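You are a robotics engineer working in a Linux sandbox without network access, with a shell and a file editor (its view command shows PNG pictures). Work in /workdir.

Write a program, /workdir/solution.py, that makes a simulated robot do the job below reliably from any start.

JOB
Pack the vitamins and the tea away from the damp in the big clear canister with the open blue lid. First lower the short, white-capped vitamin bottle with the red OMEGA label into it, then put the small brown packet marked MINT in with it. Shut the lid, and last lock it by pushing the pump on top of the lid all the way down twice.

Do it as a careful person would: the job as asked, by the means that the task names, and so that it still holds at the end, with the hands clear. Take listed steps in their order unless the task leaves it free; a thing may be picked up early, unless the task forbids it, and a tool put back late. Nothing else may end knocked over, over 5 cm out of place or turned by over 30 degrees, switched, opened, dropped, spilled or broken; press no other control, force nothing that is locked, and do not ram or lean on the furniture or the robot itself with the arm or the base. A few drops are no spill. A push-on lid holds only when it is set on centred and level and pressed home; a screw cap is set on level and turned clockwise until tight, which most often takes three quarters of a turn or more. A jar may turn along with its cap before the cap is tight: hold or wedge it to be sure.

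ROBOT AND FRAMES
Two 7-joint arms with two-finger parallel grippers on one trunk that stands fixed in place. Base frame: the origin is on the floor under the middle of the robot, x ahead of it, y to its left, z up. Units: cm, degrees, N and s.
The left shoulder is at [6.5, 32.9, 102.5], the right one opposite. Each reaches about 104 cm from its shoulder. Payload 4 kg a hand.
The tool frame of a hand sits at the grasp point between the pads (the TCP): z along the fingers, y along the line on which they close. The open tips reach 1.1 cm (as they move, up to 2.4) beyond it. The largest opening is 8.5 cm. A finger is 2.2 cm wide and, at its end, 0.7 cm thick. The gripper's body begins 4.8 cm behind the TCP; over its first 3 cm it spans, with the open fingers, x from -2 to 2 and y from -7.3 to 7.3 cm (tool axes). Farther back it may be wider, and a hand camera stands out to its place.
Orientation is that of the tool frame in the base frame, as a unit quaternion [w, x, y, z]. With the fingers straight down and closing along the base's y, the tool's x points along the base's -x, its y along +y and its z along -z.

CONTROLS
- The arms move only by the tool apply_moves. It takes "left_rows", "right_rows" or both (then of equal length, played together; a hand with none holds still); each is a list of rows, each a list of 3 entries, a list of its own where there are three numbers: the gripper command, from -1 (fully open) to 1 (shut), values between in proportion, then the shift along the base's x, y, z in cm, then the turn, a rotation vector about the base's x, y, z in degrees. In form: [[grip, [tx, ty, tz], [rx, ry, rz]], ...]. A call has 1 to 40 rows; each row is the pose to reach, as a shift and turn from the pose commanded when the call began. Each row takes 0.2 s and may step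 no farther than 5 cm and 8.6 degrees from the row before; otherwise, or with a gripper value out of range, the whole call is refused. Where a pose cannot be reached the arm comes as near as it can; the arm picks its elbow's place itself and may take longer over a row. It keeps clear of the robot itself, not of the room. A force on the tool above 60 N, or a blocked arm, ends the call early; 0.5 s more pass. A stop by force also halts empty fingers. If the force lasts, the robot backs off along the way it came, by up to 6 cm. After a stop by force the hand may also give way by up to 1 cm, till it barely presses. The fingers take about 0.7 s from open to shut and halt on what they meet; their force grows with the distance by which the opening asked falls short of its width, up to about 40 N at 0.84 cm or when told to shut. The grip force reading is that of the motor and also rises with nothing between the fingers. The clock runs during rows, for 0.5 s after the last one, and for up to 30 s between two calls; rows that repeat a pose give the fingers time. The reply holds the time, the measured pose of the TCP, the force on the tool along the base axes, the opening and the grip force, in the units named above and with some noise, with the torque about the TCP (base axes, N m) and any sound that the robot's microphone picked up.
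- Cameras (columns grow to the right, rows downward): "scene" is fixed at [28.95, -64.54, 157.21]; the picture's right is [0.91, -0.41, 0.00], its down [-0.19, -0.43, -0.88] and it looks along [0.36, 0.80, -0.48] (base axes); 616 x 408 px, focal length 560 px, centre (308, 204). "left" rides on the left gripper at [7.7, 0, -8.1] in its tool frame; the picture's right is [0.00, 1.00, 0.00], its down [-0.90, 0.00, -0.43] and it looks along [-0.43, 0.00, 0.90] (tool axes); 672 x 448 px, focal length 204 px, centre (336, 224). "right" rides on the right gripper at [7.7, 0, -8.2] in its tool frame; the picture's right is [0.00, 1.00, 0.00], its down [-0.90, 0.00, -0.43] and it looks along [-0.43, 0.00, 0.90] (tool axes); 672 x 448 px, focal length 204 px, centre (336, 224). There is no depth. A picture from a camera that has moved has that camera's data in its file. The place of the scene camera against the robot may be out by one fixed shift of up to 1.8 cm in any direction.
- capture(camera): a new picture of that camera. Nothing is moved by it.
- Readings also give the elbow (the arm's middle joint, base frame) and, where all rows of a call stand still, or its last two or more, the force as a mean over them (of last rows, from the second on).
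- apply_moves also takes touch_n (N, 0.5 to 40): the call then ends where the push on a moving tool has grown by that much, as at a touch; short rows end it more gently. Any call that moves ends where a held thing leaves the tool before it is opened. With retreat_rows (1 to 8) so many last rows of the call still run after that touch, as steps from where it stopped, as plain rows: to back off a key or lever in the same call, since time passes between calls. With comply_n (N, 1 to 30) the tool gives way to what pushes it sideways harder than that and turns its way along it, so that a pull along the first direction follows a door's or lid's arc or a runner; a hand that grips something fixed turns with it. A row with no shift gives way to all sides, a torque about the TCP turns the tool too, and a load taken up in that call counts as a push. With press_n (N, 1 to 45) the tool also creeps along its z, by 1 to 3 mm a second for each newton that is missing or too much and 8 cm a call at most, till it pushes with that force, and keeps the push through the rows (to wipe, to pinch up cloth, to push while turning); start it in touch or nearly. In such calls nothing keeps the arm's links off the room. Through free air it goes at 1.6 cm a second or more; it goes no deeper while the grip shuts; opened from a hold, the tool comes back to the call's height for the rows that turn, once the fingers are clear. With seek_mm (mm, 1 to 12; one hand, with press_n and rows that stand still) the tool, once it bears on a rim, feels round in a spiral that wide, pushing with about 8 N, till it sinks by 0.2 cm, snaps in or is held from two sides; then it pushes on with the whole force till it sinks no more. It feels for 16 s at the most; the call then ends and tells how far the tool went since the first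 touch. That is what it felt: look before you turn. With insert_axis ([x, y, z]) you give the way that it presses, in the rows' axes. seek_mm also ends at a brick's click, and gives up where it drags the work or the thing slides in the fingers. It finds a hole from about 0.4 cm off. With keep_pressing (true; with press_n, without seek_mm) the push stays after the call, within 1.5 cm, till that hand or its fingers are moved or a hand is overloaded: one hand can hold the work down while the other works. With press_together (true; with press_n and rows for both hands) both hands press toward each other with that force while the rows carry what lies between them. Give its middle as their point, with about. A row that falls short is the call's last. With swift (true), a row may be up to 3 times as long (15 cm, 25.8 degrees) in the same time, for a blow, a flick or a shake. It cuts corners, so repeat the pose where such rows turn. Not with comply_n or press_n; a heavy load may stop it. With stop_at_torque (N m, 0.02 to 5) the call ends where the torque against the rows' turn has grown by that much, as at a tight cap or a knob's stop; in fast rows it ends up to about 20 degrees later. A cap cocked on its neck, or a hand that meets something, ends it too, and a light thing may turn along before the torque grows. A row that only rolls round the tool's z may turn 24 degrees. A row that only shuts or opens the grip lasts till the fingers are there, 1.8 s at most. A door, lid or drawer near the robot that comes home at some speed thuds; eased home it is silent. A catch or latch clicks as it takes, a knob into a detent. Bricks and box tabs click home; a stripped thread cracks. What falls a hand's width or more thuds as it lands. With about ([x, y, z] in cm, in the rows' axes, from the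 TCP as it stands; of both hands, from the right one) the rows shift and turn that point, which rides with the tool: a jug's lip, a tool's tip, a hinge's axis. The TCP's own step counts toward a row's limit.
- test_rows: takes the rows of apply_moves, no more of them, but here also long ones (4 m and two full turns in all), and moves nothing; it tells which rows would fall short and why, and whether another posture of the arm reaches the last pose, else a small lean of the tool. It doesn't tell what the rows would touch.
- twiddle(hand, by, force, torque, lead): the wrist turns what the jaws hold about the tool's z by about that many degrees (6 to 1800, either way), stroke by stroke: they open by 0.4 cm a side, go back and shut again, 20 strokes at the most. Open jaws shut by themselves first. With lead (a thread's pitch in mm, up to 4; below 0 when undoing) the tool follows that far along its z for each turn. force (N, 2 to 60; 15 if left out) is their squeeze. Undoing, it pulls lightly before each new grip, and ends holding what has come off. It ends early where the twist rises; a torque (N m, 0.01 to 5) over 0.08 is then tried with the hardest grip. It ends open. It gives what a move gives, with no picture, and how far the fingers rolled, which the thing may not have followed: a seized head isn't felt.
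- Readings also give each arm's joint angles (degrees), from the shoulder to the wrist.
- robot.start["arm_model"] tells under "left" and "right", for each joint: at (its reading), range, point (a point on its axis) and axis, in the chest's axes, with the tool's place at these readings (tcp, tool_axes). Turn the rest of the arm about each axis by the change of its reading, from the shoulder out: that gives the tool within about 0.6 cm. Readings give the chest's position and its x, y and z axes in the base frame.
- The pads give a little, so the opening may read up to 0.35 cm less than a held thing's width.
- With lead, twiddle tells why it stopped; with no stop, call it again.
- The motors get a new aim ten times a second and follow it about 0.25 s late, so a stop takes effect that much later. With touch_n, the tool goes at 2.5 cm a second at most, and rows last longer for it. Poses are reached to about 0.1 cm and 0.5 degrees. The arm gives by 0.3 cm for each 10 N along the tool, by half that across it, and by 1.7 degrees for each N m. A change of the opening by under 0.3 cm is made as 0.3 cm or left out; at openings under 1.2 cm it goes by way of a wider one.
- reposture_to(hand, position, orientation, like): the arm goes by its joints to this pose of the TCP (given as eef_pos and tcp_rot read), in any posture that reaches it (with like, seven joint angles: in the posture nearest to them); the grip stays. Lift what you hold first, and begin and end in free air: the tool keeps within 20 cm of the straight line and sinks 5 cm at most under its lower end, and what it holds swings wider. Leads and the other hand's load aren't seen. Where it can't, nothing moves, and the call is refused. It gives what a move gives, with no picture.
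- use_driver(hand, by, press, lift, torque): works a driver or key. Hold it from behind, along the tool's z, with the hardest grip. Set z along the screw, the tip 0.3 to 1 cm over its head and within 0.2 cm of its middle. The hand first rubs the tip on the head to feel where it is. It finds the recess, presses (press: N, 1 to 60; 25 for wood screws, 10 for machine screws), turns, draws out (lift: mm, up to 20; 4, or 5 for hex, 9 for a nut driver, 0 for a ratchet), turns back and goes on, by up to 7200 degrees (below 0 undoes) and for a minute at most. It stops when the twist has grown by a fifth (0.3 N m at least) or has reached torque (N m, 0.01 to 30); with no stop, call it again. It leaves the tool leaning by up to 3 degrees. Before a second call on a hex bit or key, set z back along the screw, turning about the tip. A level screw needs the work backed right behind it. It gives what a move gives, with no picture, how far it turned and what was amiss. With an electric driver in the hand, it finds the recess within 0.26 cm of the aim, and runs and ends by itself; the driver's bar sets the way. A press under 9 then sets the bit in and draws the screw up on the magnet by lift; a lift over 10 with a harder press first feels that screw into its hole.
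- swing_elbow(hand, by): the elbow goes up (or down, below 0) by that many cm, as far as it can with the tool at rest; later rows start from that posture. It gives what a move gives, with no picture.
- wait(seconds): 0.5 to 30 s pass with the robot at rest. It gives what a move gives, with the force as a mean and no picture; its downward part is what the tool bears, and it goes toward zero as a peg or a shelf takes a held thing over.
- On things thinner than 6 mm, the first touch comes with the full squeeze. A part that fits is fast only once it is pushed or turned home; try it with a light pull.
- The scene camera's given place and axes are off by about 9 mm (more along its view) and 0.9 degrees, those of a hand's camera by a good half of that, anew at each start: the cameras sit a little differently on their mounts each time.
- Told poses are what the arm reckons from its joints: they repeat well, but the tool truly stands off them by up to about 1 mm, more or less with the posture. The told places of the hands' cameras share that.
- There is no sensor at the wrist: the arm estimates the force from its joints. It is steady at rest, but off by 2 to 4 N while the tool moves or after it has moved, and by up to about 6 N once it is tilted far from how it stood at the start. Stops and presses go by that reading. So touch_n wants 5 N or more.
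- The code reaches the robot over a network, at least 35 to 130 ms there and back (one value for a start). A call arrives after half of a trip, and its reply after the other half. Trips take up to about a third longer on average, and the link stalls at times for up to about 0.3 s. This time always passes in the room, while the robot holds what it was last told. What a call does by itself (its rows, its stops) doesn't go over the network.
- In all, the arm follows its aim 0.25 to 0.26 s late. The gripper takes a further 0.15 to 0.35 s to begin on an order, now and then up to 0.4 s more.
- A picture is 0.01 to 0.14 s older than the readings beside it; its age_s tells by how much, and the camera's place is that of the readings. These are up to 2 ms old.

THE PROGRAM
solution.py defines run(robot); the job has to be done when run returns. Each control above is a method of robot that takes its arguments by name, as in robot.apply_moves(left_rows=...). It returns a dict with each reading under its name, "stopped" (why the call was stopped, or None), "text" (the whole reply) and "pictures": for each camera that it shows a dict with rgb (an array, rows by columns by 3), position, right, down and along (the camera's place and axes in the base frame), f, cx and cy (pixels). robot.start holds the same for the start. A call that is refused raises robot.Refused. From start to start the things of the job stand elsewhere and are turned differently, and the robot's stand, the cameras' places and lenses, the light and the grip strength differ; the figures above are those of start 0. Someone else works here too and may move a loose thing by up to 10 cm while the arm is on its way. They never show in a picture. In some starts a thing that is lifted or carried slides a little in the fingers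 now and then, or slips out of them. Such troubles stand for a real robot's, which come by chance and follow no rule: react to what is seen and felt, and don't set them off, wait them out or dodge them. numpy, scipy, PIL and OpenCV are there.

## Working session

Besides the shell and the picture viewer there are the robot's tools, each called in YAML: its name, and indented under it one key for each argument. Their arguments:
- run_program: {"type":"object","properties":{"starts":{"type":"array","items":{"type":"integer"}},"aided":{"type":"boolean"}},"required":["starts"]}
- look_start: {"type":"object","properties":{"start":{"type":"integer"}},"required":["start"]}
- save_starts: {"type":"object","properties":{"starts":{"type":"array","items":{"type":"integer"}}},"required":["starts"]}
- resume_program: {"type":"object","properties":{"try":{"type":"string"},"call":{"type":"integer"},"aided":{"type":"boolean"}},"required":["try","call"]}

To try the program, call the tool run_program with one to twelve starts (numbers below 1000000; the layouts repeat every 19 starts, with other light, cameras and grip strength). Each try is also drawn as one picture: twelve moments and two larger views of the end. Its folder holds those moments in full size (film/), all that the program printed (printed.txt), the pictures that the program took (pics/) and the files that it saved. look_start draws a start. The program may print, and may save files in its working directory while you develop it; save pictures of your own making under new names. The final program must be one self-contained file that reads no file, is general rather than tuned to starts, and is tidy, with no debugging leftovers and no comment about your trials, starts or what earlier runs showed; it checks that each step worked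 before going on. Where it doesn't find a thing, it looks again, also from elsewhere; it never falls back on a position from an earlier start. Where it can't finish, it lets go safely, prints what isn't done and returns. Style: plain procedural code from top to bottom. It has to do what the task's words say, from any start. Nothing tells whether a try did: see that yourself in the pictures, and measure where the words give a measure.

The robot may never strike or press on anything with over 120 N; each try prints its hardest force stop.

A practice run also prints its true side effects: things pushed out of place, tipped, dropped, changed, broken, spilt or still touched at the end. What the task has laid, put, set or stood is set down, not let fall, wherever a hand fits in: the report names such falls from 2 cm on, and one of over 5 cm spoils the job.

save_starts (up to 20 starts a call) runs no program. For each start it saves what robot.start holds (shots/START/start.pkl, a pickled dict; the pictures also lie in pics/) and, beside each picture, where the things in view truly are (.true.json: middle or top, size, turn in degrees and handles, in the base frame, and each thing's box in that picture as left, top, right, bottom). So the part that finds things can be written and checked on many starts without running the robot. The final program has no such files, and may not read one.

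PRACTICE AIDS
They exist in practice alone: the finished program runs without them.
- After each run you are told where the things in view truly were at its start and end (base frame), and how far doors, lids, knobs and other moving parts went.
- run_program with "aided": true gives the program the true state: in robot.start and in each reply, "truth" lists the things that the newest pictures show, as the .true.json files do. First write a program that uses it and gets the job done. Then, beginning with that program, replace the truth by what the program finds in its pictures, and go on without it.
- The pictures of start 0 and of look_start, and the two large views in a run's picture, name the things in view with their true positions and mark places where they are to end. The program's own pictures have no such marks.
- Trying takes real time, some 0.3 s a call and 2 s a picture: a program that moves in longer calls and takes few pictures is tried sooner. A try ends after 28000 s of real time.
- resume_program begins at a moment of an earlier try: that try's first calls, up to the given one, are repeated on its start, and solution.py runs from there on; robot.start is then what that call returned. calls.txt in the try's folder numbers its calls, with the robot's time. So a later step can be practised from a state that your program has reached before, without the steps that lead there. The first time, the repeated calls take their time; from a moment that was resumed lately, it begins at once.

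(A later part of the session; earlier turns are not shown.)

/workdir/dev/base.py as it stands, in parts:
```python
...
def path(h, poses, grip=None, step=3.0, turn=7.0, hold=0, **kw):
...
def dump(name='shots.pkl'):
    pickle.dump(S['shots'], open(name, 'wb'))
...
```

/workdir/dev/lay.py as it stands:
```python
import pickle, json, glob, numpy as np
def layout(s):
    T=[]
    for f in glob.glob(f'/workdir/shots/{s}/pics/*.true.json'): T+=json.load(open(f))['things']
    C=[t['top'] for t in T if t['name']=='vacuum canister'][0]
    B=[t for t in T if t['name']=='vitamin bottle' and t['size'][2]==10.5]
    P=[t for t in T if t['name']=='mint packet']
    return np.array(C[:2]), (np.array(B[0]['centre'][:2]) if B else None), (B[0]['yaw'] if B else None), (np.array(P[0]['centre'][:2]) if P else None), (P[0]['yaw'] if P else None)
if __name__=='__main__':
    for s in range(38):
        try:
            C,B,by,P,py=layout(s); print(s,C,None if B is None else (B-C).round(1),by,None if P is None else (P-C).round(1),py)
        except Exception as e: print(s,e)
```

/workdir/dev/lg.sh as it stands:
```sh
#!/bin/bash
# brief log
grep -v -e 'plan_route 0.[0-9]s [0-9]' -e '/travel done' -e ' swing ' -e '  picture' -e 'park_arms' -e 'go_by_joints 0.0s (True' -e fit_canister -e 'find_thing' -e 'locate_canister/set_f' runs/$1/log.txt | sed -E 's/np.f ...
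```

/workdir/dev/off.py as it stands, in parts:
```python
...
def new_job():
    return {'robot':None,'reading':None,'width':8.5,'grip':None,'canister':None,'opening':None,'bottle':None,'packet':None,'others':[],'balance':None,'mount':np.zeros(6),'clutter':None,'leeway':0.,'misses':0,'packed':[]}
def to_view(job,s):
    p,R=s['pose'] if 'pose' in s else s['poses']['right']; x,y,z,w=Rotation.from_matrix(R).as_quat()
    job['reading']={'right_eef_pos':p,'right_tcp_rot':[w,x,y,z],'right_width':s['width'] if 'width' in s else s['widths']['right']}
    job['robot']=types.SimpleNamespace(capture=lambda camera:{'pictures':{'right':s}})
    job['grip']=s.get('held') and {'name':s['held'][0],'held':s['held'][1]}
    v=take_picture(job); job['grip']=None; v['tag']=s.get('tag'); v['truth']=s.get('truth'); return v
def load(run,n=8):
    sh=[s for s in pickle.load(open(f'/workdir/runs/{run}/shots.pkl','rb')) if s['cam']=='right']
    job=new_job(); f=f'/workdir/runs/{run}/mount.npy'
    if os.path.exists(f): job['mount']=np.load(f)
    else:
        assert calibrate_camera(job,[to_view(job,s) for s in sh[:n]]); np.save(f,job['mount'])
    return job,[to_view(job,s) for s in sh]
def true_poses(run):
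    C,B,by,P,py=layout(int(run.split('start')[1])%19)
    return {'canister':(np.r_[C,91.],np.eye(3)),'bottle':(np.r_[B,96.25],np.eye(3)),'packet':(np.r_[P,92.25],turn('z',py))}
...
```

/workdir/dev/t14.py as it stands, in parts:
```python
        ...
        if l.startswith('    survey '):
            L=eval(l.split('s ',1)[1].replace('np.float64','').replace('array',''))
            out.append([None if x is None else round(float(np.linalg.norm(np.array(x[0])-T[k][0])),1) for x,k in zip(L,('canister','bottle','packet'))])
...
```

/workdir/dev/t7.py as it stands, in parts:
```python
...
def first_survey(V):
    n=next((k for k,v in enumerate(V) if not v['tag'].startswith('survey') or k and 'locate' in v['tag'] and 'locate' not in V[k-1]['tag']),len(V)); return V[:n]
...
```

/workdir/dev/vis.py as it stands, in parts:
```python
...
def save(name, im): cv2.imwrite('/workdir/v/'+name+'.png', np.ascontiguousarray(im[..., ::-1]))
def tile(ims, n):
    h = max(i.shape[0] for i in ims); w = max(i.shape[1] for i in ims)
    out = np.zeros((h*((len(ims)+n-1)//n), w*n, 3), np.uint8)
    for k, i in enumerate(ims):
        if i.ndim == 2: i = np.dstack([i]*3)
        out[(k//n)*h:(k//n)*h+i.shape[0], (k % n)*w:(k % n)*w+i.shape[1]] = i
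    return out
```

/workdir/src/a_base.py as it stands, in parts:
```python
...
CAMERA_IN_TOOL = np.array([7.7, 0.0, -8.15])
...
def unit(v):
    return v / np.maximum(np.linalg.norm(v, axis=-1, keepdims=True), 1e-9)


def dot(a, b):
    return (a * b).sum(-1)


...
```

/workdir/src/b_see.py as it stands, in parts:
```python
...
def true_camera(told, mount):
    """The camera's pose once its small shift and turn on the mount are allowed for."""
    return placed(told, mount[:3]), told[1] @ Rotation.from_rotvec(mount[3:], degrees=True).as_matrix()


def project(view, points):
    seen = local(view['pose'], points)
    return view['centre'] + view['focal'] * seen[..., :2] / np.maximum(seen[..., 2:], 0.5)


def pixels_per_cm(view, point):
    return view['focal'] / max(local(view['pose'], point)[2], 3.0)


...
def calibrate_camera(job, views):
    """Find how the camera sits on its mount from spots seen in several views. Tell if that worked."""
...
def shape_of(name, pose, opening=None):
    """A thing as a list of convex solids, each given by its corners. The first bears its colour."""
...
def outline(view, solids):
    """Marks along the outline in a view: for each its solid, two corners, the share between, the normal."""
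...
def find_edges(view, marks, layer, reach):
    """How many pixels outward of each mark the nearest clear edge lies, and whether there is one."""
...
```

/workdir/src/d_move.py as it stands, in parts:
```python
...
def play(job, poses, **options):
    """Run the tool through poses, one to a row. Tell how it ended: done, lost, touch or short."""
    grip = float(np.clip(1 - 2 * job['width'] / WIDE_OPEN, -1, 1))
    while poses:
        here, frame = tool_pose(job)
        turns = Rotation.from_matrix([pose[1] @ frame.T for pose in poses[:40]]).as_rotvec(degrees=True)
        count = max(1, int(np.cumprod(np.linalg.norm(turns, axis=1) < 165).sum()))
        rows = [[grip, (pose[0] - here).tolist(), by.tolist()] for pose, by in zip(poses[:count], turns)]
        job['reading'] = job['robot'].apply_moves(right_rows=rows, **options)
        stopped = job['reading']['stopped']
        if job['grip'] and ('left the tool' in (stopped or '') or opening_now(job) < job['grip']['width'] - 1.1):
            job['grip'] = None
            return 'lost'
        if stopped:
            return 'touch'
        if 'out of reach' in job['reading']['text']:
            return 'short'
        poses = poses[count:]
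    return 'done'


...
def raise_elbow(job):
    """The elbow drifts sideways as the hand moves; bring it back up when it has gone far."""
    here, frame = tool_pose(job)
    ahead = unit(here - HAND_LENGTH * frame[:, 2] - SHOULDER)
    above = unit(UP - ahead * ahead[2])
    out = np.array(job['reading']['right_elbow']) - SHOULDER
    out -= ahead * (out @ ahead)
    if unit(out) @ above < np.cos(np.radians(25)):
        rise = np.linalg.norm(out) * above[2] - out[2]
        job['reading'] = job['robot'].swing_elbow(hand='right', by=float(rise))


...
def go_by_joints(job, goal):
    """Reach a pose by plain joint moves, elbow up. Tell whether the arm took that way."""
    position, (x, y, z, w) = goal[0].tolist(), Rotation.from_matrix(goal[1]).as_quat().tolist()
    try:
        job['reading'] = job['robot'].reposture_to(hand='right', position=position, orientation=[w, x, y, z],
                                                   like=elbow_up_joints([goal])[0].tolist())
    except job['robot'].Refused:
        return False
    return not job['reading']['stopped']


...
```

run_program:
  starts: [114]
  aided: true

```text
start 114: the program ran to its end; ended at 778 s after 424 calls; force stops 0; side effects: none; picture: runs/025_start114/film.png
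truly, at the start (base frame, cm): vitamin bottle middle [76.8, 20.9, 96.2], turned 94.0 degrees; vacuum canister top [64.5, -3.0, 91.5], turned -90.0 degrees; mint packet middle [65.3, 10.1, 92.2], turned -19.0 degrees; vacuum canister lid middle [74.5, -3.0, 111.5], turned to 100.0 degrees (shut 0.0, open 100.0); vacuum canister pump middle [81.6, -3.0, 110.0], slid to -0.0 (shut 0.0, open 2.5); vitamin bottle middle [60.2, 35.5, 97.5], turned -40.0 degrees; throat spray bottle middle [61.5, 30.0, 98.2], turned -40.0 degrees; fridge magnet middle [54.1, 55.5, 105.0], turned -90.0 degrees; fridge magnet middle [54.1, 58.0, 120.6], turned -90.0 degrees; vitamin bottle middle [64.0, 23.5, 97.7], turned -40.0 degrees; fridge magnet middle [54.1, 61.1, 115.4], turned -90.0 degrees; hob power key middle [65.1, -34.8, 91.6], slid to -0.0 (shut 0.0, open 0.2); fridge magnet middle [54.1, 63.6, 105.0], turned -90.0 degrees; hob minus key middle [65.1, -38.8, 91.6], slid to -0.0 (shut 0.0, open 0.2); fridge magnet middle [54.1, 53.8, 89.0], turned -90.0 degrees; hob plus key middle [65.1, -42.8, 91.6], slid to -0.0 (shut 0.0, open 0.2)
truly, at the end (base frame, cm): vitamin bottle middle [64.7, 0.8, 96.6], turned 149.0 degrees; vacuum canister top [64.5, -3.0, 91.5], turned -90.0 degrees; mint packet middle [65.4, 8.6, 92.2], turned -18.0 degrees; vacuum canister lid middle [74.5, -3.0, 111.5], turned to 100.0 degrees (shut 0.0, open 100.0); vacuum canister pump middle [81.6, -3.0, 110.0], slid to -0.0 (shut 0.0, open 2.5); fridge magnet middle [54.1, 58.0, 120.6], turned -90.0 degrees; fridge magnet middle [54.1, 61.1, 115.4], turned -90.0 degrees; fridge magnet middle [54.1, 55.5, 105.0], turned -90.0 degrees; fridge magnet middle [54.1, 64.9, 121.2], turned -90.0 degrees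; fridge magnet middle [54.1, 63.6, 105.0], turned -90.0 degrees; fridge magnet middle [54.1, 68.3, 113.8], turned -90.0 degrees; fridge magnet middle [54.1, 70.1, 121.1], turned -90.0 degrees; vacuum canister middle [65.3, -3.0, 96.9], turned -90.0 degrees; fridge magnet middle [54.1, 70.4, 105.0], turned -90.0 degrees; fridge magnet middle [54.1, 65.4, 97.0], turned -90.0 degrees; fridge magnet middle [54.1, 74.9, 113.1], turned -90.0 degrees
truly, parts that move: vacuum canister lid turns from 0 (shut) to 100 (open) degrees: 100 at the start, 100 to 100 on the way, 100 at the end; vacuum canister pump slides from 0 (shut) to 25 (open) mm: -0 at the start, -0 to -0 on the way, -0 at the end; hob power key slides from 0 (shut) to 2 (open) mm: -0 at the start, -0 to -0 on the way, -0 at the end; hob minus key slides from 0 (shut) to 2 (open) mm: -0 at the start, -0 to -0 on the way, -0 at the end; hob plus key slides from 0 (shut) to 2 (open) mm: -0 at the start, -0 to -0 on the way, -0 at the end; hob one zone key slides from 0 (shut) to 2 (open) mm: -0 at the start, -0 to -0 on the way, -0 at the end; soda maker seal slides from 0 (shut) to 12 (open) mm: 0 at the start, 0 to 0 on the way, 0 at the end; corner unit drawer slides from 0 (shut) to 450 (open) mm: 0 at the start, 0 to 0 on the way, 0 at the end
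Stopped because the packet could not be brought into the canister. Not done: put the packet in, shut the lid, push the pump down twice.
```

```bash
cd /workdir && cat dev/lg2.sh; dev/lg2.sh 025_start114 210 | grep -v 'locate_canister' | head -90
```

```text
#!/bin/bash
# log up to the lid, with the truth of bottle and packet
dev/lg.sh $1 400 | sed -E "s/, \('er lid.*//; s/err [0-9.]+ //; s/, array\(.*//; s/'(bottle|packet)', \[/[/g; s/\[\('er lid.*//" | sed '/swing_lid/,$d' | awk '/area_inside/{a=a" "sprintf("%.0f",$3); next} {if(a)print " areas"a; a=""; print}' | cut -c1-${2:-160}
 survey 11.0s [([64.55, -3.13, 91.12], -1, 1.0), ([76.88, 20.61, 96.33], 1, 1.0), ([65.43, 9.79, 92.29], 161, 1.0), (98.8)
 choose_grip 0.1s ('bottle', 'y35 t40', 40, 'room 1.45')
 still_there 0.0s ('bottle', True, ([76.9, 20.69, 96.32], 8, 1.0))
 60.0 pick_up done 5 [ 73.26 18.15 105.79] y35 t40 F [0.6, 0.1, 0.9] w 6.05 0.0 [([76.8, 20.9, 96.2], 0), ([65.3, 10.1, 92.2], 0)
 63.5 pick_up done 15 [ 76.7 20.56 100.77] y35 t40 F [0.3, 0.2, 1.2] w 6.05 0.1 [([76.8, 20.9, 96.2], 0), ([65.3, 10.1, 92.2], 0)
 65.2 pick_up/set_fingers done 3 [ 76.69 20.57 100.82] y35 t40 F [0.3, 1.0, 2.2] w 4.6 30.8 [([76.9, 20.8, 96.3], 1), ([65.3, 10.1, 92.2], 0)
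 66.6 pick_up done 4 [ 76.67 20.62 102.29] y35 t40 F [0.4, 0.4, -0.4] w 4.6 30.4 [([76.8, 20.8, 97.7], 1), ([65.3, 10.1, 92.2], 0)
 pick_up 0.3s True
 canister_still_there 0.0s True
 74.0 lower_in done 2 [ 64.59 0.46 113.79] y89 t40 F [0.5, 1.5, -0.2] w 4.6 30.8 [([64.6, 0.7, 109.2], 1), ([65.3, 10.1, 92.2], 0)
 80.3 lower_in touch 28 [ 64.61 0.58 101.24] y90 t40 F [0.7, 0.6, 1.2] w 4.6 30.9 28 
 81.9 lower_in/set_fingers done 3 [ 64.61 0.58 101.24] y90 t40 F [0.8, 0.7, 0.6] w 5.28 0.1 [([64.7, 0.8, 96.6], 0), ([65.3, 10.1, 92.2], 0)
 85.6 lower_in done 16 [ 64.6 0.52 113.8 ] y89 t40 F [-0.1, 1.9, -0.1] w 5.28 0.1 [([64.7, 0.8, 96.6], 0), ([65.3, 10.1, 92.2], 0)
 lower_in 0.5s True
 still_there 0.0s ('bottle', True, ([64.95, 0.79, 96.78], 63, 1.0))
 choose_grip 0.7s ('packet', 'y-19 t40', (1, 40, -1, 0), 'room 1.22')
 still_there 0.0s ('packet', True, ([65.18, 9.88, 92.35], 161, 1.0))
 96.0 pick_up done 5 [59.05 11.98 98.9 ] y-19 t40 F [0.7, -0.9, 2.7] w 6.2 0.1 [([64.7, 0.8, 96.6], 0), ([65.3, 10.1, 92.2], 0)
 99.5 pick_up done 15 [62.93 10.66 93.81] y-19 t40 F [0.3, 0.8, 1.5] w 6.2 0.1 [([64.7, 0.8, 96.6], 0), ([65.3, 10.1, 92.2], 0)
 101.3 pick_up/set_fingers done 3 [62.92 10.67 93.85] y-19 t40 F [0.1, 0.7, 2.4] w 4.92 30.8 [([64.7, 0.8, 96.6], 0), ([65.3, 9.9, 92.3], 0)
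 102.6 pick_up done 4 [62.92 10.65 95.34] y-19 t40 F [0.6, -1.0, 0.7] w 4.92 30.8 [([64.7, 0.8, 96.6], 0), ([65.3, 9.9, 93.7], 0)
 pick_up 0.9s True
 canister_still_there 0.0s False
 lower_in 0.6s False
 canister_still_there 0.0s False
 lower_in 0.3s False
 148.8 put_back done 7 [62.96 10.57 93.87] y-19 t40 F [0.1, -1.0, 5.0] w 4.92 31.4 [([64.7, 0.8, 96.6], 0), ([65.3, 9.8, 92.2], 0)
 150.4 put_back/set_fingers done 3 [62.95 10.57 93.54] y-19 t40 F [0.7, -0.5, 1.6] w 6.2 0.1 [([64.7, 0.8, 96.6], 0), ([65.3, 9.8, 92.2], 0)
 152.5 put_back done 8 [59.03 12.01 98.83] y-19 t40 F [0.6, -0.3, 0.8] w 6.2 0.1 [([64.7, 0.8, 96.6], 0), ([65.3, 9.8, 92.2], 0)
 put_back 0.2s True
 153.9 travel done 4 [ 59. 12.01 103.81] y-19 t40 F [-0.1, -0.6, 1.8] w 6.2 0.0 [([64.7, 0.8, 96.6], 0), ([65.3, 9.8, 92.2], 0)
 survey 4.3s [([64.46, -3.17, 91.33], 0, 1.0), ([64.68, 0.56, 96.99], 9, 1.0), ([65.44, 9.49, 92.46], 162, 1.0), (99.8)
 choose_grip 0.5s ('packet', 'y-18 t30', (1, 30, -1, 0), 'room 0.65')
 still_there 0.0s ('packet', True, ([65.23, 9.59, 92.5], 161, 1.0))
 192.0 pick_up done 5 [60.07 11.25 99.68] y-19 t30 F [0.5, -0.4, 0.9] w 6.2 0.1 [([64.7, 0.8, 96.6], 0), ([65.3, 9.8, 92.2], 0)
 195.4 pick_up done 14 [63.22 10.3 94.12] y-19 t30 F [0.3, 1.4, 1.2] w 6.2 0.1 [([64.7, 0.8, 96.6], 0), ([65.3, 9.8, 92.2], 0)
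 197.1 pick_up/set_fingers done 3 [63.22 10.3 94.17] y-19 t30 F [0.3, 1.4, 2.2] w 4.92 30.9 [([64.7, 0.8, 96.6], 0), ([65.3, 9.7, 92.3], 0)
 198.5 pick_up done 4 [63.15 10.32 95.62] y-19 t30 F [0.3, -0.6, -0.1] w 4.92 30.1 [([64.7, 0.8, 96.6], 0), ([65.3, 9.7, 93.7], 0)
 pick_up 0.7s True
 canister_still_there 0.0s False
 lower_in 0.6s False
 LOAD MOVED [ 1.1 -0. 2.43] [ 1.22 -0. 2.25] [-0. 12.84 0. ]
 canister_still_there 0.0s False
 lower_in 0.3s False
 243.3 put_back done 7 [63.2 10.34 94.17] y-18 t30 F [-0.1, -1.1, 5.9] w 4.92 30.7 [([64.7, 0.8, 96.6], 0), ([65.2, 9.7, 92.2], 0)
 245.3 put_back/set_fingers done 3 [63.18 10.34 94.17] y-18 t30 F [0.9, -0.5, 1.7] w 6.2 0.1 [([64.7, 0.8, 96.6], 0), ([65.2, 9.7, 92.2], 0)
 247.4 put_back done 8 [60.06 11.32 99.34] y-18 t30 F [0.5, -0.1, 0.6] w 6.2 0.0 [([64.7, 0.8, 96.6], 0), ([65.2, 9.7, 92.2], 0)
 put_back 0.3s True
 248.8 travel done 4 [ 60.13 11.33 104.29] y-18 t30 F [0.3, -0.7, 1.0] w 6.2 0.0 [([64.7, 0.8, 96.6], 0), ([65.2, 9.7, 92.2], 0)
 survey 4.7s [([64.45, -3.23, 91.33], 0, 1.0), ([64.68, 0.56, 96.98], 31, 1.0), ([65.35, 9.38, 92.46], 162, 1.0), (100.2)
 choose_grip 0.5s ('packet', 'y-18 t30', (1, 30, -1, 0), 'room 0.68')
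 still_there 0.0s ('packet', True, ([65.14, 9.46, 92.49], 161, 1.0))
 288.3 pick_up done 5 [59.99 11.14 99.73] y-18 t30 F [1.2, 0.6, 0.4] w 6.2 0.0 [([64.7, 0.8, 96.6], 0), ([65.2, 9.7, 92.2], 0)
 291.8 pick_up done 15 [63.1 10.17 93.99] y-19 t30 F [0.2, -0.1, 2.2] w 6.2 0.0 [([64.7, 0.8, 96.6], 0), ([65.2, 9.7, 92.2], 0)
 293.6 pick_up/set_fingers done 3 [63.09 10.18 94.03] y-19 t30 F [-0.2, -0.2, 3.1] w 4.92 30.9 [([64.7, 0.8, 96.6], 0), ([65.2, 9.5, 92.3], 0)
 294.9 pick_up done 4 [63.09 10.15 95.59] y-19 t30 F [0.4, -0.6, 0.8] w 4.92 30.4 [([64.7, 0.8, 96.6], 0), ([65.2, 9.5, 93.8], 0)
 pick_up 0.7s True
 canister_still_there 0.0s False
 lower_in 0.6s False
 canister_still_there 0.0s False
 lower_in 0.3s False
 340.5 put_back done 7 [63.08 10.17 94.03] y-19 t30 F [-1.1, -0.9, 4.4] w 4.92 30.7 [([64.7, 0.8, 96.6], 0), ([65.2, 9.5, 92.3], 0)
 342.1 put_back/set_fingers done 3 [63.07 10.15 93.75] y-18 t30 F [-0.7, -0.4, 0.9] w 6.2 0.0 [([64.7, 0.8, 96.6], 0), ([65.2, 9.5, 92.2], 0)
 344.2 put_back done 8 [59.94 11.17 99.67] y-19 t30 F [1.1, -1.2, 1.0] w 6.2 0.0 [([64.7, 0.8, 96.6], 0), ([65.2, 9.5, 92.2], 0)
 put_back 0.3s True
 345.6 travel done 4 [ 59.92 11.22 104.65] y-19 t30 F [0.3, -0.4, 1.1] w 6.2 0.0 [([64.7, 0.8, 96.6], 0), ([65.2, 9.5, 92.2], 0)
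 survey 4.4s [([64.49, -3.38, 91.3], 1, 1.0), ([64.69, 0.58, 96.96], 9, 1.0), ([65.33, 9.2, 92.46], 162, 1.0), (100.6)
 choose_grip 0.4s ('packet', 'y-18 t40', (1, 40, -1, 0), 'room 1.13')
 still_there 0.0s ('packet', True, ([65.07, 9.31, 92.5], 162, 1.0))
 385.0 pick_up done 5 [58.95 11.36 99.01] y-18 t40 F [0.6, -0.3, 1.6] w 6.2 0.0 [([64.7, 0.8, 96.6], 0), ([65.2, 9.5, 92.2], 0)
 388.4 pick_up done 14 [62.77 9.98 94.04] y-18 t40 F [0.1, 0.4, 1.2] w 6.2 0.0 [([64.7, 0.8, 96.6], 0), ([65.2, 9.5, 92.2], 0)
 390.1 pick_up/set_fingers done 3 [62.76 10.01 94.09] y-18 t40 F [0.3, 0.8, 2.2] w 4.92 30.4 [([64.7, 0.8, 96.6], 0), ([65.2, 9.2, 92.3], 0)
 391.4 pick_up done 4 [62.81 10. 95.53] y-18 t40 F [-0.4, 0.9, -0.3] w 4.92 30.4 [([64.7, 0.8, 96.6], 0), ([65.3, 9.2, 93.7], 0)
 pick_up 0.6s True
 canister_still_there 0.0s False
 lower_in 0.5s False
 canister_still_there 0.0s False
 lower_in 0.3s False
 437.7 put_back done 7 [62.82 10.07 94.1 ] y-18 t40 F [-0.5, -1.3, 5.4] w 4.92 31.2 [([64.7, 0.8, 96.6], 0), ([65.3, 9.3, 92.2], 0)
 439.8 put_back/set_fingers done 3 [62.82 10.08 94.11] y-18 t40 F [0.1, -1.0, 1.7] w 6.2 0.1 [([64.7, 0.8, 96.6], 0), ([65.3, 9.3, 92.2], 0)
 442.0 put_back done 8 [58.86 11.32 98.62] y-18 t40 F [0.9, -1.2, 0.7] w 6.2 0.1 [([64.7, 0.8, 96.6], 0), ([65.3, 9.3, 92.2], 0)
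 put_back 0.3s True
 443.3 travel done 4 [ 58.8 11.27 103.62] y-18 t40 F [0.5, 0.3, 1.2] w 6.2 0.1 [([64.7, 0.8, 96.6], 0), ([65.3, 9.3, 92.2], 0)
 survey 5.7s [([64.45, -3.29, 91.31], 0, 1.0), ([64.66, 0.56, 96.95], -31, 1.0), ([65.38, 8.96, 92.44], -18, 1.0), (100.4)
 choose_grip 0.5s ('packet', 'y-18 t40', (1, 40, -1, 0), 'room 0.79')
 still_there 0.0s ('packet', True, ([65.12, 9.08, 92.48], -18, 1.0))
 483.4 pick_up done 5 [58.93 11.14 98.99] y-18 t40 F [-0.3, 0.0, 1.1] w 6.2 0.1 [([64.7, 0.8, 96.6], 0), ([65.3, 9.3, 92.2], 0)
 486.9 pick_up done 15 [62.89 9.74 93.98] y-18 t40 F [0.2, 0.0, 0.7] w 6.2 0.0 [([64.7, 0.8, 96.6], 0), ([65.3, 9.3, 92.2], 0)
 488.5 pick_up/set_fingers done 3 [62.88 9.76 94.03] y-18 t40 F [0.1, 0.3, 1.8] w 4.92 31.1 [([64.7, 0.8, 96.6], 0), ([65.2, 9.0, 92.3], 0)
 489.8 pick_up done 4 [62.86 9.74 95.51] y-18 t40 F [1.5, -0.2, -0.8] w 4.92 30.8 [([64.7, 0.8, 96.6], 0), ([65.2, 9.0, 93.7], 0)
```

```bash
cd /workdir && grep -n -e 'fit_canister' -e 'canister_still' -e survey -e '  picture' runs/025_start114/log.txt | sed -E 's/np.float64//g' | cut -c1-260 | sed -n 1,75p | grep -v 'locate'
```

```text
4:    picture 0
5:    fit_canister 0.0s (([64.56, -2.74, 90.67], -1, 1.0), (100.0), array([0.93]))
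6:    fit_canister 0.0s (([64.55, -2.77, 90.68], -1, 1.0), (100.0), array([0.93]))
7:    fit_canister 0.0s (([64.55, -2.85, 90.68], 0, 1.0), (100.0), array([0.93]))
8:    fit_canister 0.0s (([64.54, -2.87, 90.68], 0, 1.0), (100.0), array([0.93]))
9:    fit_canister 0.1s (([64.54, -2.91, 90.68], 0, 1.0), (100.0), array([0.93]))
12:    picture 1
15:    picture 2
18:    picture 3
21:    picture 4
24:    picture 5
27:    picture 6
28:    fit_canister 0.1s (([64.55, -3.13, 91.12], -1, 1.0), (98.8), array([0.93, 0.93, 0.95, 0.58, 0.41, 0.85, 0.88]))
32:  36.7 survey/travel done 7 [ 59.6   18.17 115.04] y10 t35 err 0.08 F [1.6, 0.7, 0.6] w 8.53 0.0 q [ 53  45   0  30  24  78 -43]   [('bottle', [76.8, 20.9, 96.2], 0), ('packet', [65.3, 10.1, 92.2], 0), ('er lid', 100.0, ''), ('r pump', -0.0, '')]
33:    picture 7
35:  38.5 survey/travel done 6 [ 67.47  16.28 115.  ] y30 t35 err 0.10 F [0.0, 1.0, 2.7] w 8.53 0.0 q [ 39  49 -10  24  16  74 -13]   [('bottle', [76.8, 20.9, 96.2], 0), ('packet', [65.3, 10.1, 92.2], 0), ('er lid', 100.0, ''), ('r pump', -0.0, '')]
36:    picture 8
38:  40.6 survey/travel done 7 [ 65.88   6.6  116.05] y55 t35 err 0.08 F [1.4, 1.0, 1.0] w 8.53 0.2 q [ 17  38 -26  44   4  68  21]   [('bottle', [76.8, 20.9, 96.2], 0), ('packet', [65.3, 10.1, 92.2], 0), ('er lid', 100.0, ''), ('r pump', -0.0, '')]
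39:    picture 9
41:  43.2 survey/travel done 10 [ 54.84  13.55 114.98] y10 t35 err 0.06 F [-0.6, 0.2, 1.1] w 8.53 0.0 q [ 54  32  -1  55  26  69 -48]   [('bottle', [76.8, 20.9, 96.2], 0), ('packet', [65.3, 10.1, 92.2], 0), ('er lid', 100.0, ''), ('r pump', -0.0, '')]
42:    picture 10
44:  45.0 survey/travel done 6 [ 63.    11.02 115.11] y30 t35 err 0.08 F [0.7, -0.8, 0.4] w 8.53 0.1 q [ 35  34 -12  50  15  62 -16]   [('bottle', [76.8, 20.9, 96.2], 0), ('packet', [65.3, 10.1, 92.2], 0), ('er lid', 100.0, ''), ('r pump', -0.0, '')]
45:    picture 11
47:  47.1 survey/travel done 7 [ 64.47   2.49 116.03] y55 t35 err 0.01 F [-1.1, 0.7, 1.0] w 8.53 0.1 q [ 10  33 -28  55   1  63  25]   [('bottle', [76.8, 20.9, 96.2], 0), ('packet', [65.3, 10.1, 92.2], 0), ('er lid', 100.0, ''), ('r pump', -0.0, '')]
48:    picture 12
51:    survey 11.0s [([64.55, -3.13, 91.12], -1, 1.0), ([76.88, 20.61, 96.33], 1, 1.0), ([65.43, 9.79, 92.29], 161, 1.0), (98.8), array([ 0.52,  0.05, -0.37,  0.18, -0.2 , -0.12])]
55:    picture 13
64:    picture 14
65:    fit_canister 0.0s (([64.9, -3.04, 91.16], 0, 1.0), (98.8), array([0.96]))
66:    canister_still_there 0.0s True
72:    picture 15
78:    picture 16
87:    picture 17
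88:    fit_canister 0.0s (([64.11, -3.07, 91.13], 0, 1.0), (98.8), array([0.93]))
89:    canister_still_there 0.0s False
93:    picture 18
94:    fit_canister 0.0s (([64.55, -2.91, 91.46], -2, 1.0), (99.9), array([0.96]))
95:    fit_canister 0.0s (([64.55, -2.94, 91.46], -2, 1.0), (100.0), array([0.96]))
96:    fit_canister 0.0s (([64.57, -2.96, 91.45], -1, 1.0), (100.0), array([0.96]))
97:    fit_canister 0.0s (([64.58, -3.01, 91.44], -1, 1.0), (100.0), array([0.96]))
98:    fit_canister 0.0s (([64.59, -3.11, 91.44], -1, 1.0), (100.0), array([0.96]))
101:    picture 19
104:    picture 20
107:    picture 21
110:    picture 22
113:    picture 23
116:    picture 24
117:    fit_canister 0.1s (([64.42, -3.22, 91.33], 0, 1.0), (100.4), array([0.88, 0.92, 0.9 , 0.61, 0.66, 0.96, 0.59]))
121:    picture 25
122:    fit_canister 0.0s (([64.03, -2.95, 91.17], 0, 1.0), (100.3), array([0.82]))
123:    canister_still_there 0.0s False
136:    picture 26
137:    fit_canister 0.0s (([64.65, -2.91, 91.41], -2, 1.0), (100.0), array([0.96]))
138:    fit_canister 0.0s (([64.65, -2.93, 91.41], -2, 1.0), (100.0), array([0.96]))
139:    fit_canister 0.0s (([64.65, -2.99, 91.41], -1, 1.0), (100.0), array([0.95]))
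140:    fit_canister 0.0s (([64.66, -3.03, 91.4], -1, 1.0), (100.1), array([0.96]))
141:    fit_canister 0.0s (([64.67, -3.08, 91.4], -1, 1.0), (100.0), array([0.96]))
144:    picture 27
147:    picture 28
150:    picture 29
153:    picture 30
156:    picture 31
159:    picture 32
160:    fit_canister 0.1s (([64.46, -3.17, 91.33], 0, 1.0), (99.8), array([0.87, 0.93, 0.97, 0.54, 0.68, 0.93, 0.71]))
164: 179.3 survey/travel done 7 [ 54.84  13.25 115.32] y10 t35 err 0.10 F [0.5, 0.8, 2.2] w 8.47 0.0 q [ 59  32  11  54  18  68 -44]   [('bottle', [64.7, 0.8, 96.6], 0), ('packet', [65.3, 9.8, 92.2], 0), ('er lid', 100.0, ''), ('r pump', -0.0, '')]
165:    picture 33
167: 181.2 survey/travel done 6 [ 63.01  10.65 115.19] y30 t35 err 0.05 F [0.2, 0.6, 0.3] w 8.47 0.0 q [ 40  33   0  52   6  60 -11]   [('bottle', [64.7, 0.8, 96.6], 0), ('packet', [65.3, 9.8, 92.2], 0), ('er lid', 100.0, ''), ('r pump', -0.0, '')]
168:    picture 34
170: 183.2 survey/travel done 7 [ 64.49   2.15 116.28] y55 t35 err 0.04 F [-1.0, -0.1, 0.7] w 8.47 0.0 q [ 15  31 -16  54  -9  64  30]   [('bottle', [64.7, 0.8, 96.6], 0), ('packet', [65.3, 9.8, 92.2], 0), ('er lid', 100.0, ''), ('r pump', -0.0, '')]
171:    picture 35
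173:    survey 4.3s [([64.46, -3.17, 91.33], 0, 1.0), ([64.68, 0.56, 96.99], 9, 1.0), ([65.44, 9.49, 92.46], 162, 1.0), (99.8), array([ 0.52,  0.05, -0.37,  0.18, -0.2 , -0.12])]
177:    picture 36
186:    picture 37
187:    fit_canister 0.0s (([64.09, -2.88, 91.11], 0, 1.0), (99.7), array([0.9]))
188:    canister_still_there 0.0s False
```

```bash
cd /workdir && ls dev; cat dev/t19.py; cat runs/024_start114/pics/071_right.json
```

```text
aid.py
base.py
cal.py
cases.pkl
e1.py
e2.py
e3.py
e4.py
e5.py
ed.py
fault.py
kin.py
lay.py
lg.sh
lg2.sh
maps.pkl
off.py
spy.py
t1.py
t10.py
t11.py
t12.py
t13.py
t14.py
t15.py
t16.py
t17.py
t18.py
t19.py
t2.py
t20.py
t21.py
t22.py
t23.py
t3.py
t4.py
t5.py
t6.py
t7.py
t8.py
t9.py
tplan.py
trace.py
tst.py
vis.py
from t7 import *
for run in sorted(os.path.basename(f) for g in sys.argv[1:] for f in glob.glob('../runs/'+g)):
    job,V=load(run,7); T=true_poses(run); V=first_survey(V); job['canister']=T['canister']; job['opening']=100; out=[]; t=time.time()
    for W in (V[:7],V):
        job['bottle']=job['packet']=None
        for n in ('bottle','packet'):
            p=job[n]=find_thing(job,W,n)
            out.append('None' if p is None else '%.1f/%.2f'%(np.linalg.norm(p[0]-T[n][0]),colour_match(W,n,p,np.zeros((1,3)))[0]*typical(fit_thing(W,n,p,.3)[1])))
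    print(run,*out,'%.1fs'%(time.time()-t),flush=True)
{"position": [32.08, -8.82, 130.9], "right": [0.26, -0.9656, 0.0059], "down": [-0.7927, -0.2169, -0.5696], "along": [0.5513, 0.1434, -0.8219], "f": 203.7, "cx": 336.0, "cy": 224.0, "age_s": 0.036}
```

```bash
cd /workdir && cat dev/t7.py dev/off.py; ls runs | tr '\n' ' '; ls runs/*/shots.pkl | wc -l; du -sh runs
```

```text
from off import *
OTH=((3.3,21.5,2.6,11),(-.5,26.5,1.9,13.5),(-3,33,1.7,14.5),(-4.3,38.5,1.7,13),(23.7,7,11.4,9.5))
def show_map(job,T):
    cor,D=job['clutter']; H=(D<=0).sum(2); C=T['canister'][0]
    im=cv2.resize(np.ascontiguousarray((cv2.applyColorMap(np.uint8(H*3.1),cv2.COLORMAP_TURBO)[...,::-1]*(H>0)[...,None])[::-1,::-1]),None,fx=3,fy=3,interpolation=0)
    n=len(im); f=lambda x,y:(int(n-((y-cor[1])/CELL+.5)*3),int(n-((x-cor[0])/CELL+.5)*3))
    for x,y,r,*_ in OTH+((0,0,7.5),(*(T['bottle'][0]-C)[:2],2.6),(*(T['packet'][0]-C)[:2],2.5)): cv2.circle(im,f(C[0]+x,C[1]+y),int(r*10),(255,255,255),1)
    return im[60:-60,60:-60]
def show_pts(P,T):
    C=T['canister'][0]; O=C+(-15,-12,0); P=P[P[:,2]>94]; P=P[np.argsort(P[:,2])]
    im=np.zeros((572,572,3),np.uint8); f=lambda x,y:(int(572-(y-O[1])*11),int(572-(x-O[0])*11))
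    cm=cv2.applyColorMap(np.arange(256,dtype=np.uint8)[None],cv2.COLORMAP_TURBO)[0,:,::-1]
    for p in P: cv2.circle(im,f(*p[:2]),1,cm[min(255,int((p[2]-91)*10.5))].tolist(),-1)
    for x,y,r,*_ in OTH+((0,0,7.5),(*(T['bottle'][0]-C)[:2],2.6)): cv2.circle(im,f(C[0]+x,C[1]+y),int(r*11),(255,255,255),1)
    return im
def first_survey(V):
    n=next((k for k,v in enumerate(V) if not v['tag'].startswith('survey') or k and 'locate' in v['tag'] and 'locate' not in V[k-1]['tag']),len(V)); return V[:n]
if __name__=='__main__':
  ims=[]; ims2=[]
  for run in sys.argv[1:]:
    job,V=load(run,7); T=true_poses(run); V=first_survey(V)
    job.update(T); job['opening']=100; map_clutter(job,V); ims.append(show_map(job,T)); ims2.append(show_pts(clutter_points(V,T['canister'][0]+(-15,-12,0),52),T))
  save('a',tile(ims2+ims,len(ims)))
  save('b',tile([cv2.resize(v['rgb'],None,fx=.7,fy=.7) for v in V],4))
"""offline harness: replays saved pictures through the solution's vision"""
DEBUG=False; log=print
import sys,glob,pickle,time,os,types; sys.path.insert(0,'/workdir/dev')
for _f in sorted(glob.glob('/workdir/src/[a-f]_*.py')): exec(compile(open(_f).read(),_f,'exec'))
from vis import save,tile,ortho
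from lay import layout
np.set_printoptions(precision=2,suppress=True,linewidth=220)
def new_job():
    return {'robot':None,'reading':None,'width':8.5,'grip':None,'canister':None,'opening':None,'bottle':None,'packet':None,'others':[],'balance':None,'mount':np.zeros(6),'clutter':None,'leeway':0.,'misses':0,'packed':[]}
def to_view(job,s):
    p,R=s['pose'] if 'pose' in s else s['poses']['right']; x,y,z,w=Rotation.from_matrix(R).as_quat()
    job['reading']={'right_eef_pos':p,'right_tcp_rot':[w,x,y,z],'right_width':s['width'] if 'width' in s else s['widths']['right']}
    job['robot']=types.SimpleNamespace(capture=lambda camera:{'pictures':{'right':s}})
    job['grip']=s.get('held') and {'name':s['held'][0],'held':s['held'][1]}
    v=take_picture(job); job['grip']=None; v['tag']=s.get('tag'); v['truth']=s.get('truth'); return v
def load(run,n=8):
    sh=[s for s in pickle.load(open(f'/workdir/runs/{run}/shots.pkl','rb')) if s['cam']=='right']
    job=new_job(); f=f'/workdir/runs/{run}/mount.npy'
    if os.path.exists(f): job['mount']=np.load(f)
    else:
        assert calibrate_camera(job,[to_view(job,s) for s in sh[:n]]); np.save(f,job['mount'])
    return job,[to_view(job,s) for s in sh]
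def true_poses(run):
    C,B,by,P,py=layout(int(run.split('start')[1])%19)
    return {'canister':(np.r_[C,91.],np.eye(3)),'bottle':(np.r_[B,96.25],np.eye(3)),'packet':(np.r_[P,92.25],turn('z',py))}
def draw(view,solids,pad=14,size=330):
    m=outline(view,solids); px=project(view,np.vstack(solids)); c=(px.min(0)+px.max(0))/2; h=min((px.max(0)-px.min(0)).max()/2+pad,300); k=size/2/h
    im=cv2.warpAffine(np.uint8(255*np.clip(view['colour']/1.3,0,1)**0.7),np.array([[k,0,size/2-k*c[0]],[0,k,size/2-k*c[1]]]),(size,size),flags=cv2.INTER_CUBIC)
    for p in (m['spot']-c)*k+size/2: cv2.circle(im,tuple(np.int32(np.round(p*8)).tolist()),8,(0,255,0),-1,cv2.LINE_AA,3)
    return im
RUNS=['011_start1']+['012_start%d'%s for s in (40,41,42,43,50,54)]+['007_start%d'%s for s in (0,11,12,22,30,10)]
002_start0 003_start1 005_start4 006_start6 007_start0 007_start10 007_start11 007_start12 007_start22 007_start30 008_start5 009_start5 010_start5 011_start1 012_start40 012_start41 012_start42 012_start43 012_start50 012_start54 013_start57 013_start58 013_start67 014_start76 014_start77 014_start78 014_start79 014_start80 014_start81 014_start82 014_start83 014_start84 014_start85 015_start104 015_start86 015_start87 015_start88 015_start89 015_start90 015_start91 015_start92 015_start93 015_start94 015_start99 016_start99 017_start105 017_start106 017_start107 017_start108 017_start109 017_start110 017_start111 017_start112 018_start0 018_start10 018_start3 018_start6 019_start3 020_start3 021_start0 021_start12 021_start14 021_start16 022_start14 023_start1 023_start11 023_start4 024_start113 024_start114 024_start115 024_start116 024_start117 024_start118 024_start119 024_start120 024_start121 024_start122 025_start114 67
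3.5G	runs
```

```bash
cd /workdir/dev && cat > t24.py <<'EOF'
from t7 import *
def fit_mount(views, solids_of, m0):
    """mount from known solids"""
    m=m0.copy()
    for layer,reach in (('blue',0.8),('colour',0.4),('colour',0.2),('colour',0.2)):
        M=[]
        for v in views:
            v['pose']=true_camera(v['told'],m)
            for solids in solids_of(v):
                if layer=='blue' and len(solids[0])!=192: continue
                marks,scale=outline(v,solids),pixels_per_cm(v,solids[0].mean(0))
                if len(marks['spot'])<8: continue
                off,found=find_edges(v,marks,layer,max(reach*scale,2.))
                marks['edge']=marks['spot']+off[:,None]*marks['normal']
                M.append((v,{k:x[found] for k,x in marks.items()},0.3+0.2*reach*scale,np.vstack(solids)))
        def res(m):
            out=[]
            for v,k,noise,P in M:
                w=dict(v,pose=true_camera(v['told'],m))
                a,b=project(w,P[k['a']]),project(w,P[k['b']])
                out.append(dot(a+k['share']*(b-a)-k['edge'],k['normal'])/noise)
            out=np.concatenate(out); return np.r_[np.sign(out)*np.sqrt(np.log1p(out**2)),m/0.5]
        m=least_squares(res,m,max_nfev=15).x
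    return m
def ref_mount(run):
    f=f'/workdir/runs/{run}/ref.npy'
    if os.path.exists(f): return np.load(f)
    job,V=load(run,7); T=true_poses(run)
    S=first_survey(V)[:13]
    later=[v for v in V if v['tag'].startswith(('lower_in','pick_up'))][:6]
    can=shape_of('canister',T['canister'],100.)
    for v in S: v['S']=[can,shape_of('bottle',T['bottle']),shape_of('packet',T['packet'])]
    for v in later: v['S']=[can]
    m=fit_mount(S+later,lambda v:v['S'],job['mount']); np.save(f,m); return m
ALL=sorted(os.path.basename(os.path.dirname(f)) for f in glob.glob('../runs/*/shots.pkl') if os.path.basename(os.path.dirname(f))[:3] in ('012','013','014','015','017','018','021','023','025'))
if __name__=='__main__':
  for run in ALL:
    job,V=load(run,7); r=ref_mount(run)
    print(run, 'ref',r,'err',job['mount']-r,flush=True)
EOF
timeout 550 python3 t24.py
```

```text
012_start40 ref [ 0.12  0.14  0.54 -0.15  0.25  0.43] err [-0.04 -0.07 -0.08  0.05  0.13 -0.06]
012_start41 ref [-0.27 -0.15  0.43 -0.74  0.55  0.08] err [ 0.    0.02  0.18  0.01 -0.02 -0.01]
012_start42 ref [ 0.03 -0.25 -0.88 -0.32 -0.85 -0.29] err [-0.09 -0.03  0.02  0.01  0.22  0.17]
012_start43 ref [ 0.26  0.09  0.65  0.31 -0.64 -0.15] err [-0.12 -0.02  0.08 -0.01  0.27  0.17]
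012_start50 ref [ 0.18  0.11 -0.13  0.38  0.02  0.41] err [-0.26 -0.14 -0.04 -0.19  0.21 -0.18]
012_start54 ref [ 0.15  0.01 -0.29 -0.25 -0.15  0.2 ] err [ 0.04 -0.02 -0.   -0.01 -0.04 -0.13]
013_start57 ref [ 0.05  0.19  0.18 -0.14  0.14 -0.4 ] err [-0.09  0.08  0.17 -0.   -0.01 -0.02]
013_start58 ref [-0.37 -0.78 -0.26 -0.45  0.02 -0.47] err [-0.    0.05 -0.04  0.06  0.17  0.01]
013_start67 ref [ 0.62 -0.07  0.55 -0.26 -0.01  0.57] err [-0.16 -0.13  0.   -0.22  0.09 -0.01]
014_start76 ref [-0.15 -0.09  0.21  0.07 -0.16  0.12] err [ 0.   -0.07  0.1  -0.07  0.04 -0.22]
014_start77 ref [-0.53  0.29 -0.91  0.33  0.01 -0.14] err [-0.1  -0.08  0.19 -0.11  0.06  0.  ]
014_start78 ref [-0.45 -0.24 -0.68  0.11  0.19 -0.28] err [ 0.04  0.09  0.15  0.13  0.23 -0.02]
014_start79 ref [ 0.45 -0.24 -0.36  0.18 -0.59  0.19] err [0.04 0.22 0.02 0.28 0.26 0.15]
014_start80 ref [-0.59  0.32 -0.14  0.07 -0.12  0.2 ] err [-0.2  -0.13  0.17 -0.13 -0.   -0.21]
014_start81 ref [-0.09  0.04  0.45 -0.54 -0.42 -0.27] err [-0.15 -0.02 -0.05  0.05  0.04 -0.09]
014_start82 ref [-0.51 -0.01 -0.16 -0.04  0.06 -0.21] err [ 0.29 -0.06  0.04  0.2  -0.08 -0.05]
014_start83 ref [ 0.11 -0.4  -0.24 -0.03  0.39 -0.32] err [-0.18 -0.14  0.15 -0.11  0.18 -0.11]
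014_start84 ref [ 0.47  0.31 -0.11  0.41  0.33 -0.17] err [ 0.08 -0.1   0.23 -0.24 -0.17 -0.16]
014_start85 ref [-0.36 -0.94 -0.17 -0.95 -0.39  0.4 ] err [ 0.05  0.01  0.03  0.24  0.18 -0.19]
015_start104 ref [ 0.08 -0.63 -1.04 -0.01 -0.59 -0.17] err [0.09 0.2  0.25 0.03 0.14 0.2 ]
015_start86 ref [ 0.48  0.11  0.65 -0.22  0.09 -0.17] err [-0.04  0.04 -0.07  0.15  0.2  -0.05]
015_start87 ref [ 0.16  0.15 -1.38  0.08  0.3   0.28] err [-0.01 -0.04  0.21 -0.21 -0.19 -0.11]
015_start88 ref [-0.41  0.32 -0.83  0.11  0.55 -0.63] err [-0.1   0.11 -0.02 -0.26  0.01  0.01]
015_start89 ref [ 0.19 -0.99 -0.53  0.29 -0.6   0.42] err [-0.1  -0.07  0.22 -0.32  0.11  0.04]
015_start90 ref [ 0.   -0.16  0.99  0.22 -0.51 -0.12] err [-0.16  0.09  0.16 -0.06  0.16  0.05]
015_start91 ref [ 0.41 -0.01 -0.48 -0.33 -0.46 -0.6 ] err [-0.12 -0.15  0.14 -0.41 -0.08 -0.02]
015_start92 ref [ 0.23 -0.42 -0.48  0.33 -0.03 -0.1 ] err [-0.01  0.01  0.09  0.02  0.02  0.01]
015_start93 ref [-0.62 -0.18 -0.48 -0.21  0.15  0.36] err [-0.01 -0.03  0.15 -0.01  0.14 -0.09]
015_start94 ref [-0.25  0.56  0.15  0.32  0.16  0.83] err [-0.09 -0.16  0.09 -0.12  0.09  0.02]
015_start99 ref [ 0.55  0.09  0.01  0.78  0.42 -0.01] err [-0.02 -0.06  0.09 -0.01  0.08 -0.06]
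017_start105 ref [-0.18 -0.07 -0.9  -0.14 -0.5  -0.05] err [-0.14 -0.04  0.02 -0.15  0.21 -0.01]
017_start106 ref [ 0.28  0.38 -0.96  0.23  0.3  -0.18] err [-0.06 -0.2   0.14 -0.31 -0.14 -0.04]
017_start107 ref [-0.15 -0.17 -1.42 -0.41  0.12  0.78] err [ 0.06 -0.17  0.01  0.07 -0.08 -0.14]
017_start108 ref [ 0.17 -0.01  0.2   0.05  0.43  0.05] err [ 0.01 -0.18  0.   -0.16 -0.04 -0.07]
017_start109 ref [ 0.24 -0.19  0.42  0.15  0.25  0.28] err [-0.04 -0.12  0.01 -0.03 -0.06 -0.05]
017_start110 ref [ 0.03  0.1   0.52 -0.5   0.09 -0.38] err [ 0.01  0.09  0.09  0.14  0.1  -0.04]
017_start111 ref [ 0.02 -0.2   0.76  0.36 -0.13  0.04] err [-0.08  0.34 -0.32  0.3   0.27  0.21]
017_start112 ref [ 0.31  0.09  1.34  0.47 -0.16  0.64] err [-0.13  0.01  0.02 -0.11  0.19 -0.04]
018_start0 ref [-0.24  0.12 -0.36  0.29  0.28  0.06] err [-0.14  0.06  0.02 -0.01  0.17 -0.03]
018_start10 ref [ 0.61 -0.55 -0.28  0.15 -0.24 -0.17] err [-0.09 -0.02  0.04 -0.12  0.02  0.1 ]
018_start3 ref [ 0.08  0.19  0.02 -0.07  0.73 -0.12] err [ 0.03 -0.15 -0.12 -0.04 -0.   -0.14]
018_start6 ref [ 0.28  0.41 -0.01  0.18 -0.01 -0.85] err [-0.02  0.11  0.08 -0.15 -0.03  0.  ]
021_start0 ref [-0.23  0.11 -0.37  0.26  0.26  0.08] err [-0.05  0.06  0.06  0.01  0.08 -0.09]
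021_start12 ref [-0.56  0.56 -0.79  0.12 -0.6  -0.16] err [ 0.01 -0.05  0.17 -0.14 -0.03 -0.03]
021_start14 ref [ 0.32  0.04 -0.64  0.01 -0.12  0.6 ] err [ 0.01  0.08  0.21 -0.14  0.04  0.  ]
021_start16 ref [-0.01 -0.27 -0.15 -0.01 -0.36  0.57] err [-0.    0.12  0.1   0.16  0.23 -0.08]
023_start1 ref [-0.01  0.18 -0.4   0.54  0.88 -0.07] err [-0.08  0.07  0.18 -0.27 -0.01  0.06]
023_start11 ref [ 0.34  0.29  1.16  0.74  0.19 -0.26] err [-0.01 -0.03  0.07 -0.02  0.07 -0.06]
023_start4 ref [ 0.51 -0.39 -0.74 -0.58  0.44 -0.5 ] err [-0.03  0.21  0.15  0.19  0.31 -0.09]
025_start114 ref [ 0.3   0.07 -0.26  0.25 -0.34 -0.06] err [ 0.23 -0.02 -0.11 -0.08  0.15 -0.06]
```

```bash
cd /workdir/dev && cat > t25.py <<'EOF'
from t7 import *
import json
from PIL import Image
def pics(run):
    out=[]
    for f in sorted(glob.glob(f'../runs/{run}/pics/*_right.json'))[1:]:
        s=json.load(open(f)); s['rgb']=np.array(Image.open(f[:-4]+'png').convert('RGB')); s['n']=int(os.path.basename(f)[:3])
        A=np.column_stack([s['right'],s['down'],s['along']]); Ct=np.column_stack([(0,1,0),unit(np.array([-.9,0,-.43])),unit(np.array([-.43,0,.9]))])
        R=Rotation.from_matrix(A@Ct.T).as_matrix(); s['pose']=(np.array(s['position'])-R@CAMERA_IN_TOOL,R); s['width']=8.5; s['cam']='right'
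        out.append(s)
    return out
if __name__=='__main__':
    S=pics('024_start114'); print([(k,s['n']) for k,s in enumerate(S)][:60])
    job=new_job(); calibrate_camera(job,[to_view(job,s) for s in S[:7]]); print(job['mount'])
    V=[to_view(job,s) for s in S]
    save('a',tile([cv2.resize(v['rgb'],None,fx=.6,fy=.6) for v in V[15:39]],4))
    pickle.dump((job['mount'],job['balance']),open('/tmp/m114.pkl','wb'))
EOF
python3 t25.py; cat vis.py | head -20; cut -c1-60 ../runs/024_start114/calls.txt | awk '{print $4}' | sed -n '53,208p' | sed 's/apply_moves/m/;s/capture/C/;s/reposture_to/R/;s/swing_elbow/s/' | tr -d '\n'
```

```text
[(0, 7), (1, 11), (2, 14), (3, 17), (4, 19), (5, 21), (6, 24), (7, 26), (8, 29), (9, 31), (10, 33), (11, 36), (12, 38), (13, 41), (14, 49), (15, 56), (16, 60), (17, 71), (18, 73), (19, 77), (20, 79), (21, 81), (22, 84), (23, 86), (24, 88), (25, 91), (26, 93), (27, 96), (28, 99), (29, 102), (30, 105), (31, 107), (32, 110), (33, 112), (34, 114), (35, 116), (36, 119), (37, 121), (38, 125), (39, 128), (40, 130), (41, 132), (42, 135), (43, 137), (44, 139), (45, 141), (46, 143), (47, 146), (48, 149), (49, 152), (50, 154), (51, 157), (52, 159), (53, 161), (54, 163), (55, 166), (56, 168), (57, 170), (58, 174), (59, 177)]
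[ 0.3   0.04 -0.24  0.12 -0.05 -0.11]
import numpy as np, cv2, pickle
def proj(pic, P):
    d = np.asarray(P, float) - pic['position']
    z = d @ pic['along']
    return np.stack([pic['cx'] + pic['f']*(d@pic['right'])/z, pic['cy'] + pic['f']*(d@pic['down'])/z], -1)
def ortho(pic, O, U, V, ur, vr, s=40, gamma=0.6, grid=1):
    u = np.arange(ur[0], ur[1], 1/s); v = np.arange(vr[0], vr[1], 1/s)
    uu, vv = np.meshgrid(u, v)
    px = proj(pic, np.array(O) + uu[..., None]*np.array(U) + vv[..., None]*np.array(V)).astype(np.float32) - 0.5
    im = cv2.remap(pic['rgb'], px[..., 0], px[..., 1], cv2.INTER_CUBIC)
    im = (255*(im/255.)**gamma).astype(np.uint8)
    if grid:
        ov = im.copy()
        for a in range(int(ur[0]), int(ur[1])+1, grid):
            x = int((a-ur[0])*s); cv2.line(ov, (x, 0), (x, im.shape[0]), (255, 0, 0) if a % 5 == 0 else (0, 200, 255), 1)
            cv2.putText(im, str(a), (x+2, 12), 0, 0.4, (255, 255, 0), 1); cv2.putText(ov, str(a), (x+2, 12), 0, 0.4, (255, 255, 0), 1)
        for a in range(int(vr[0]), int(vr[1])+1, grid):
            y = int((a-vr[0])*s); cv2.line(ov, (0, y), (im.shape[1], y), (255, 0, 0) if a % 5 == 0 else (0, 200, 255), 1)
            cv2.putText(im, str(a), (2, y-2), 0, 0.4, (255, 255, 0), 1); cv2.putText(ov, str(a), (2, y-2), 0, 0.4, (255, 255, 0), 1)
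        im = cv2.addWeighted(im, 0.65, ov, 0.35, 0)
RmmCmCRmCmCmCmCmCmCmCmCmCRmCRmCmCmCmCmCmCmCmCmCRmCRmCmCmCmCmCmCmCmCmCRmCRmCmCmCmCmCmCmCmCmCRmCRmCmCmCmCmCmCmCmCmCRmCRmCmCmCmCmCmCmCmCmCRmCRmCmCmCmCmCmCmCmCm
```

View /workdir/dev/a.png

```text
The path /workdir/dev/a.png does not exist. Please provide a valid path.
```

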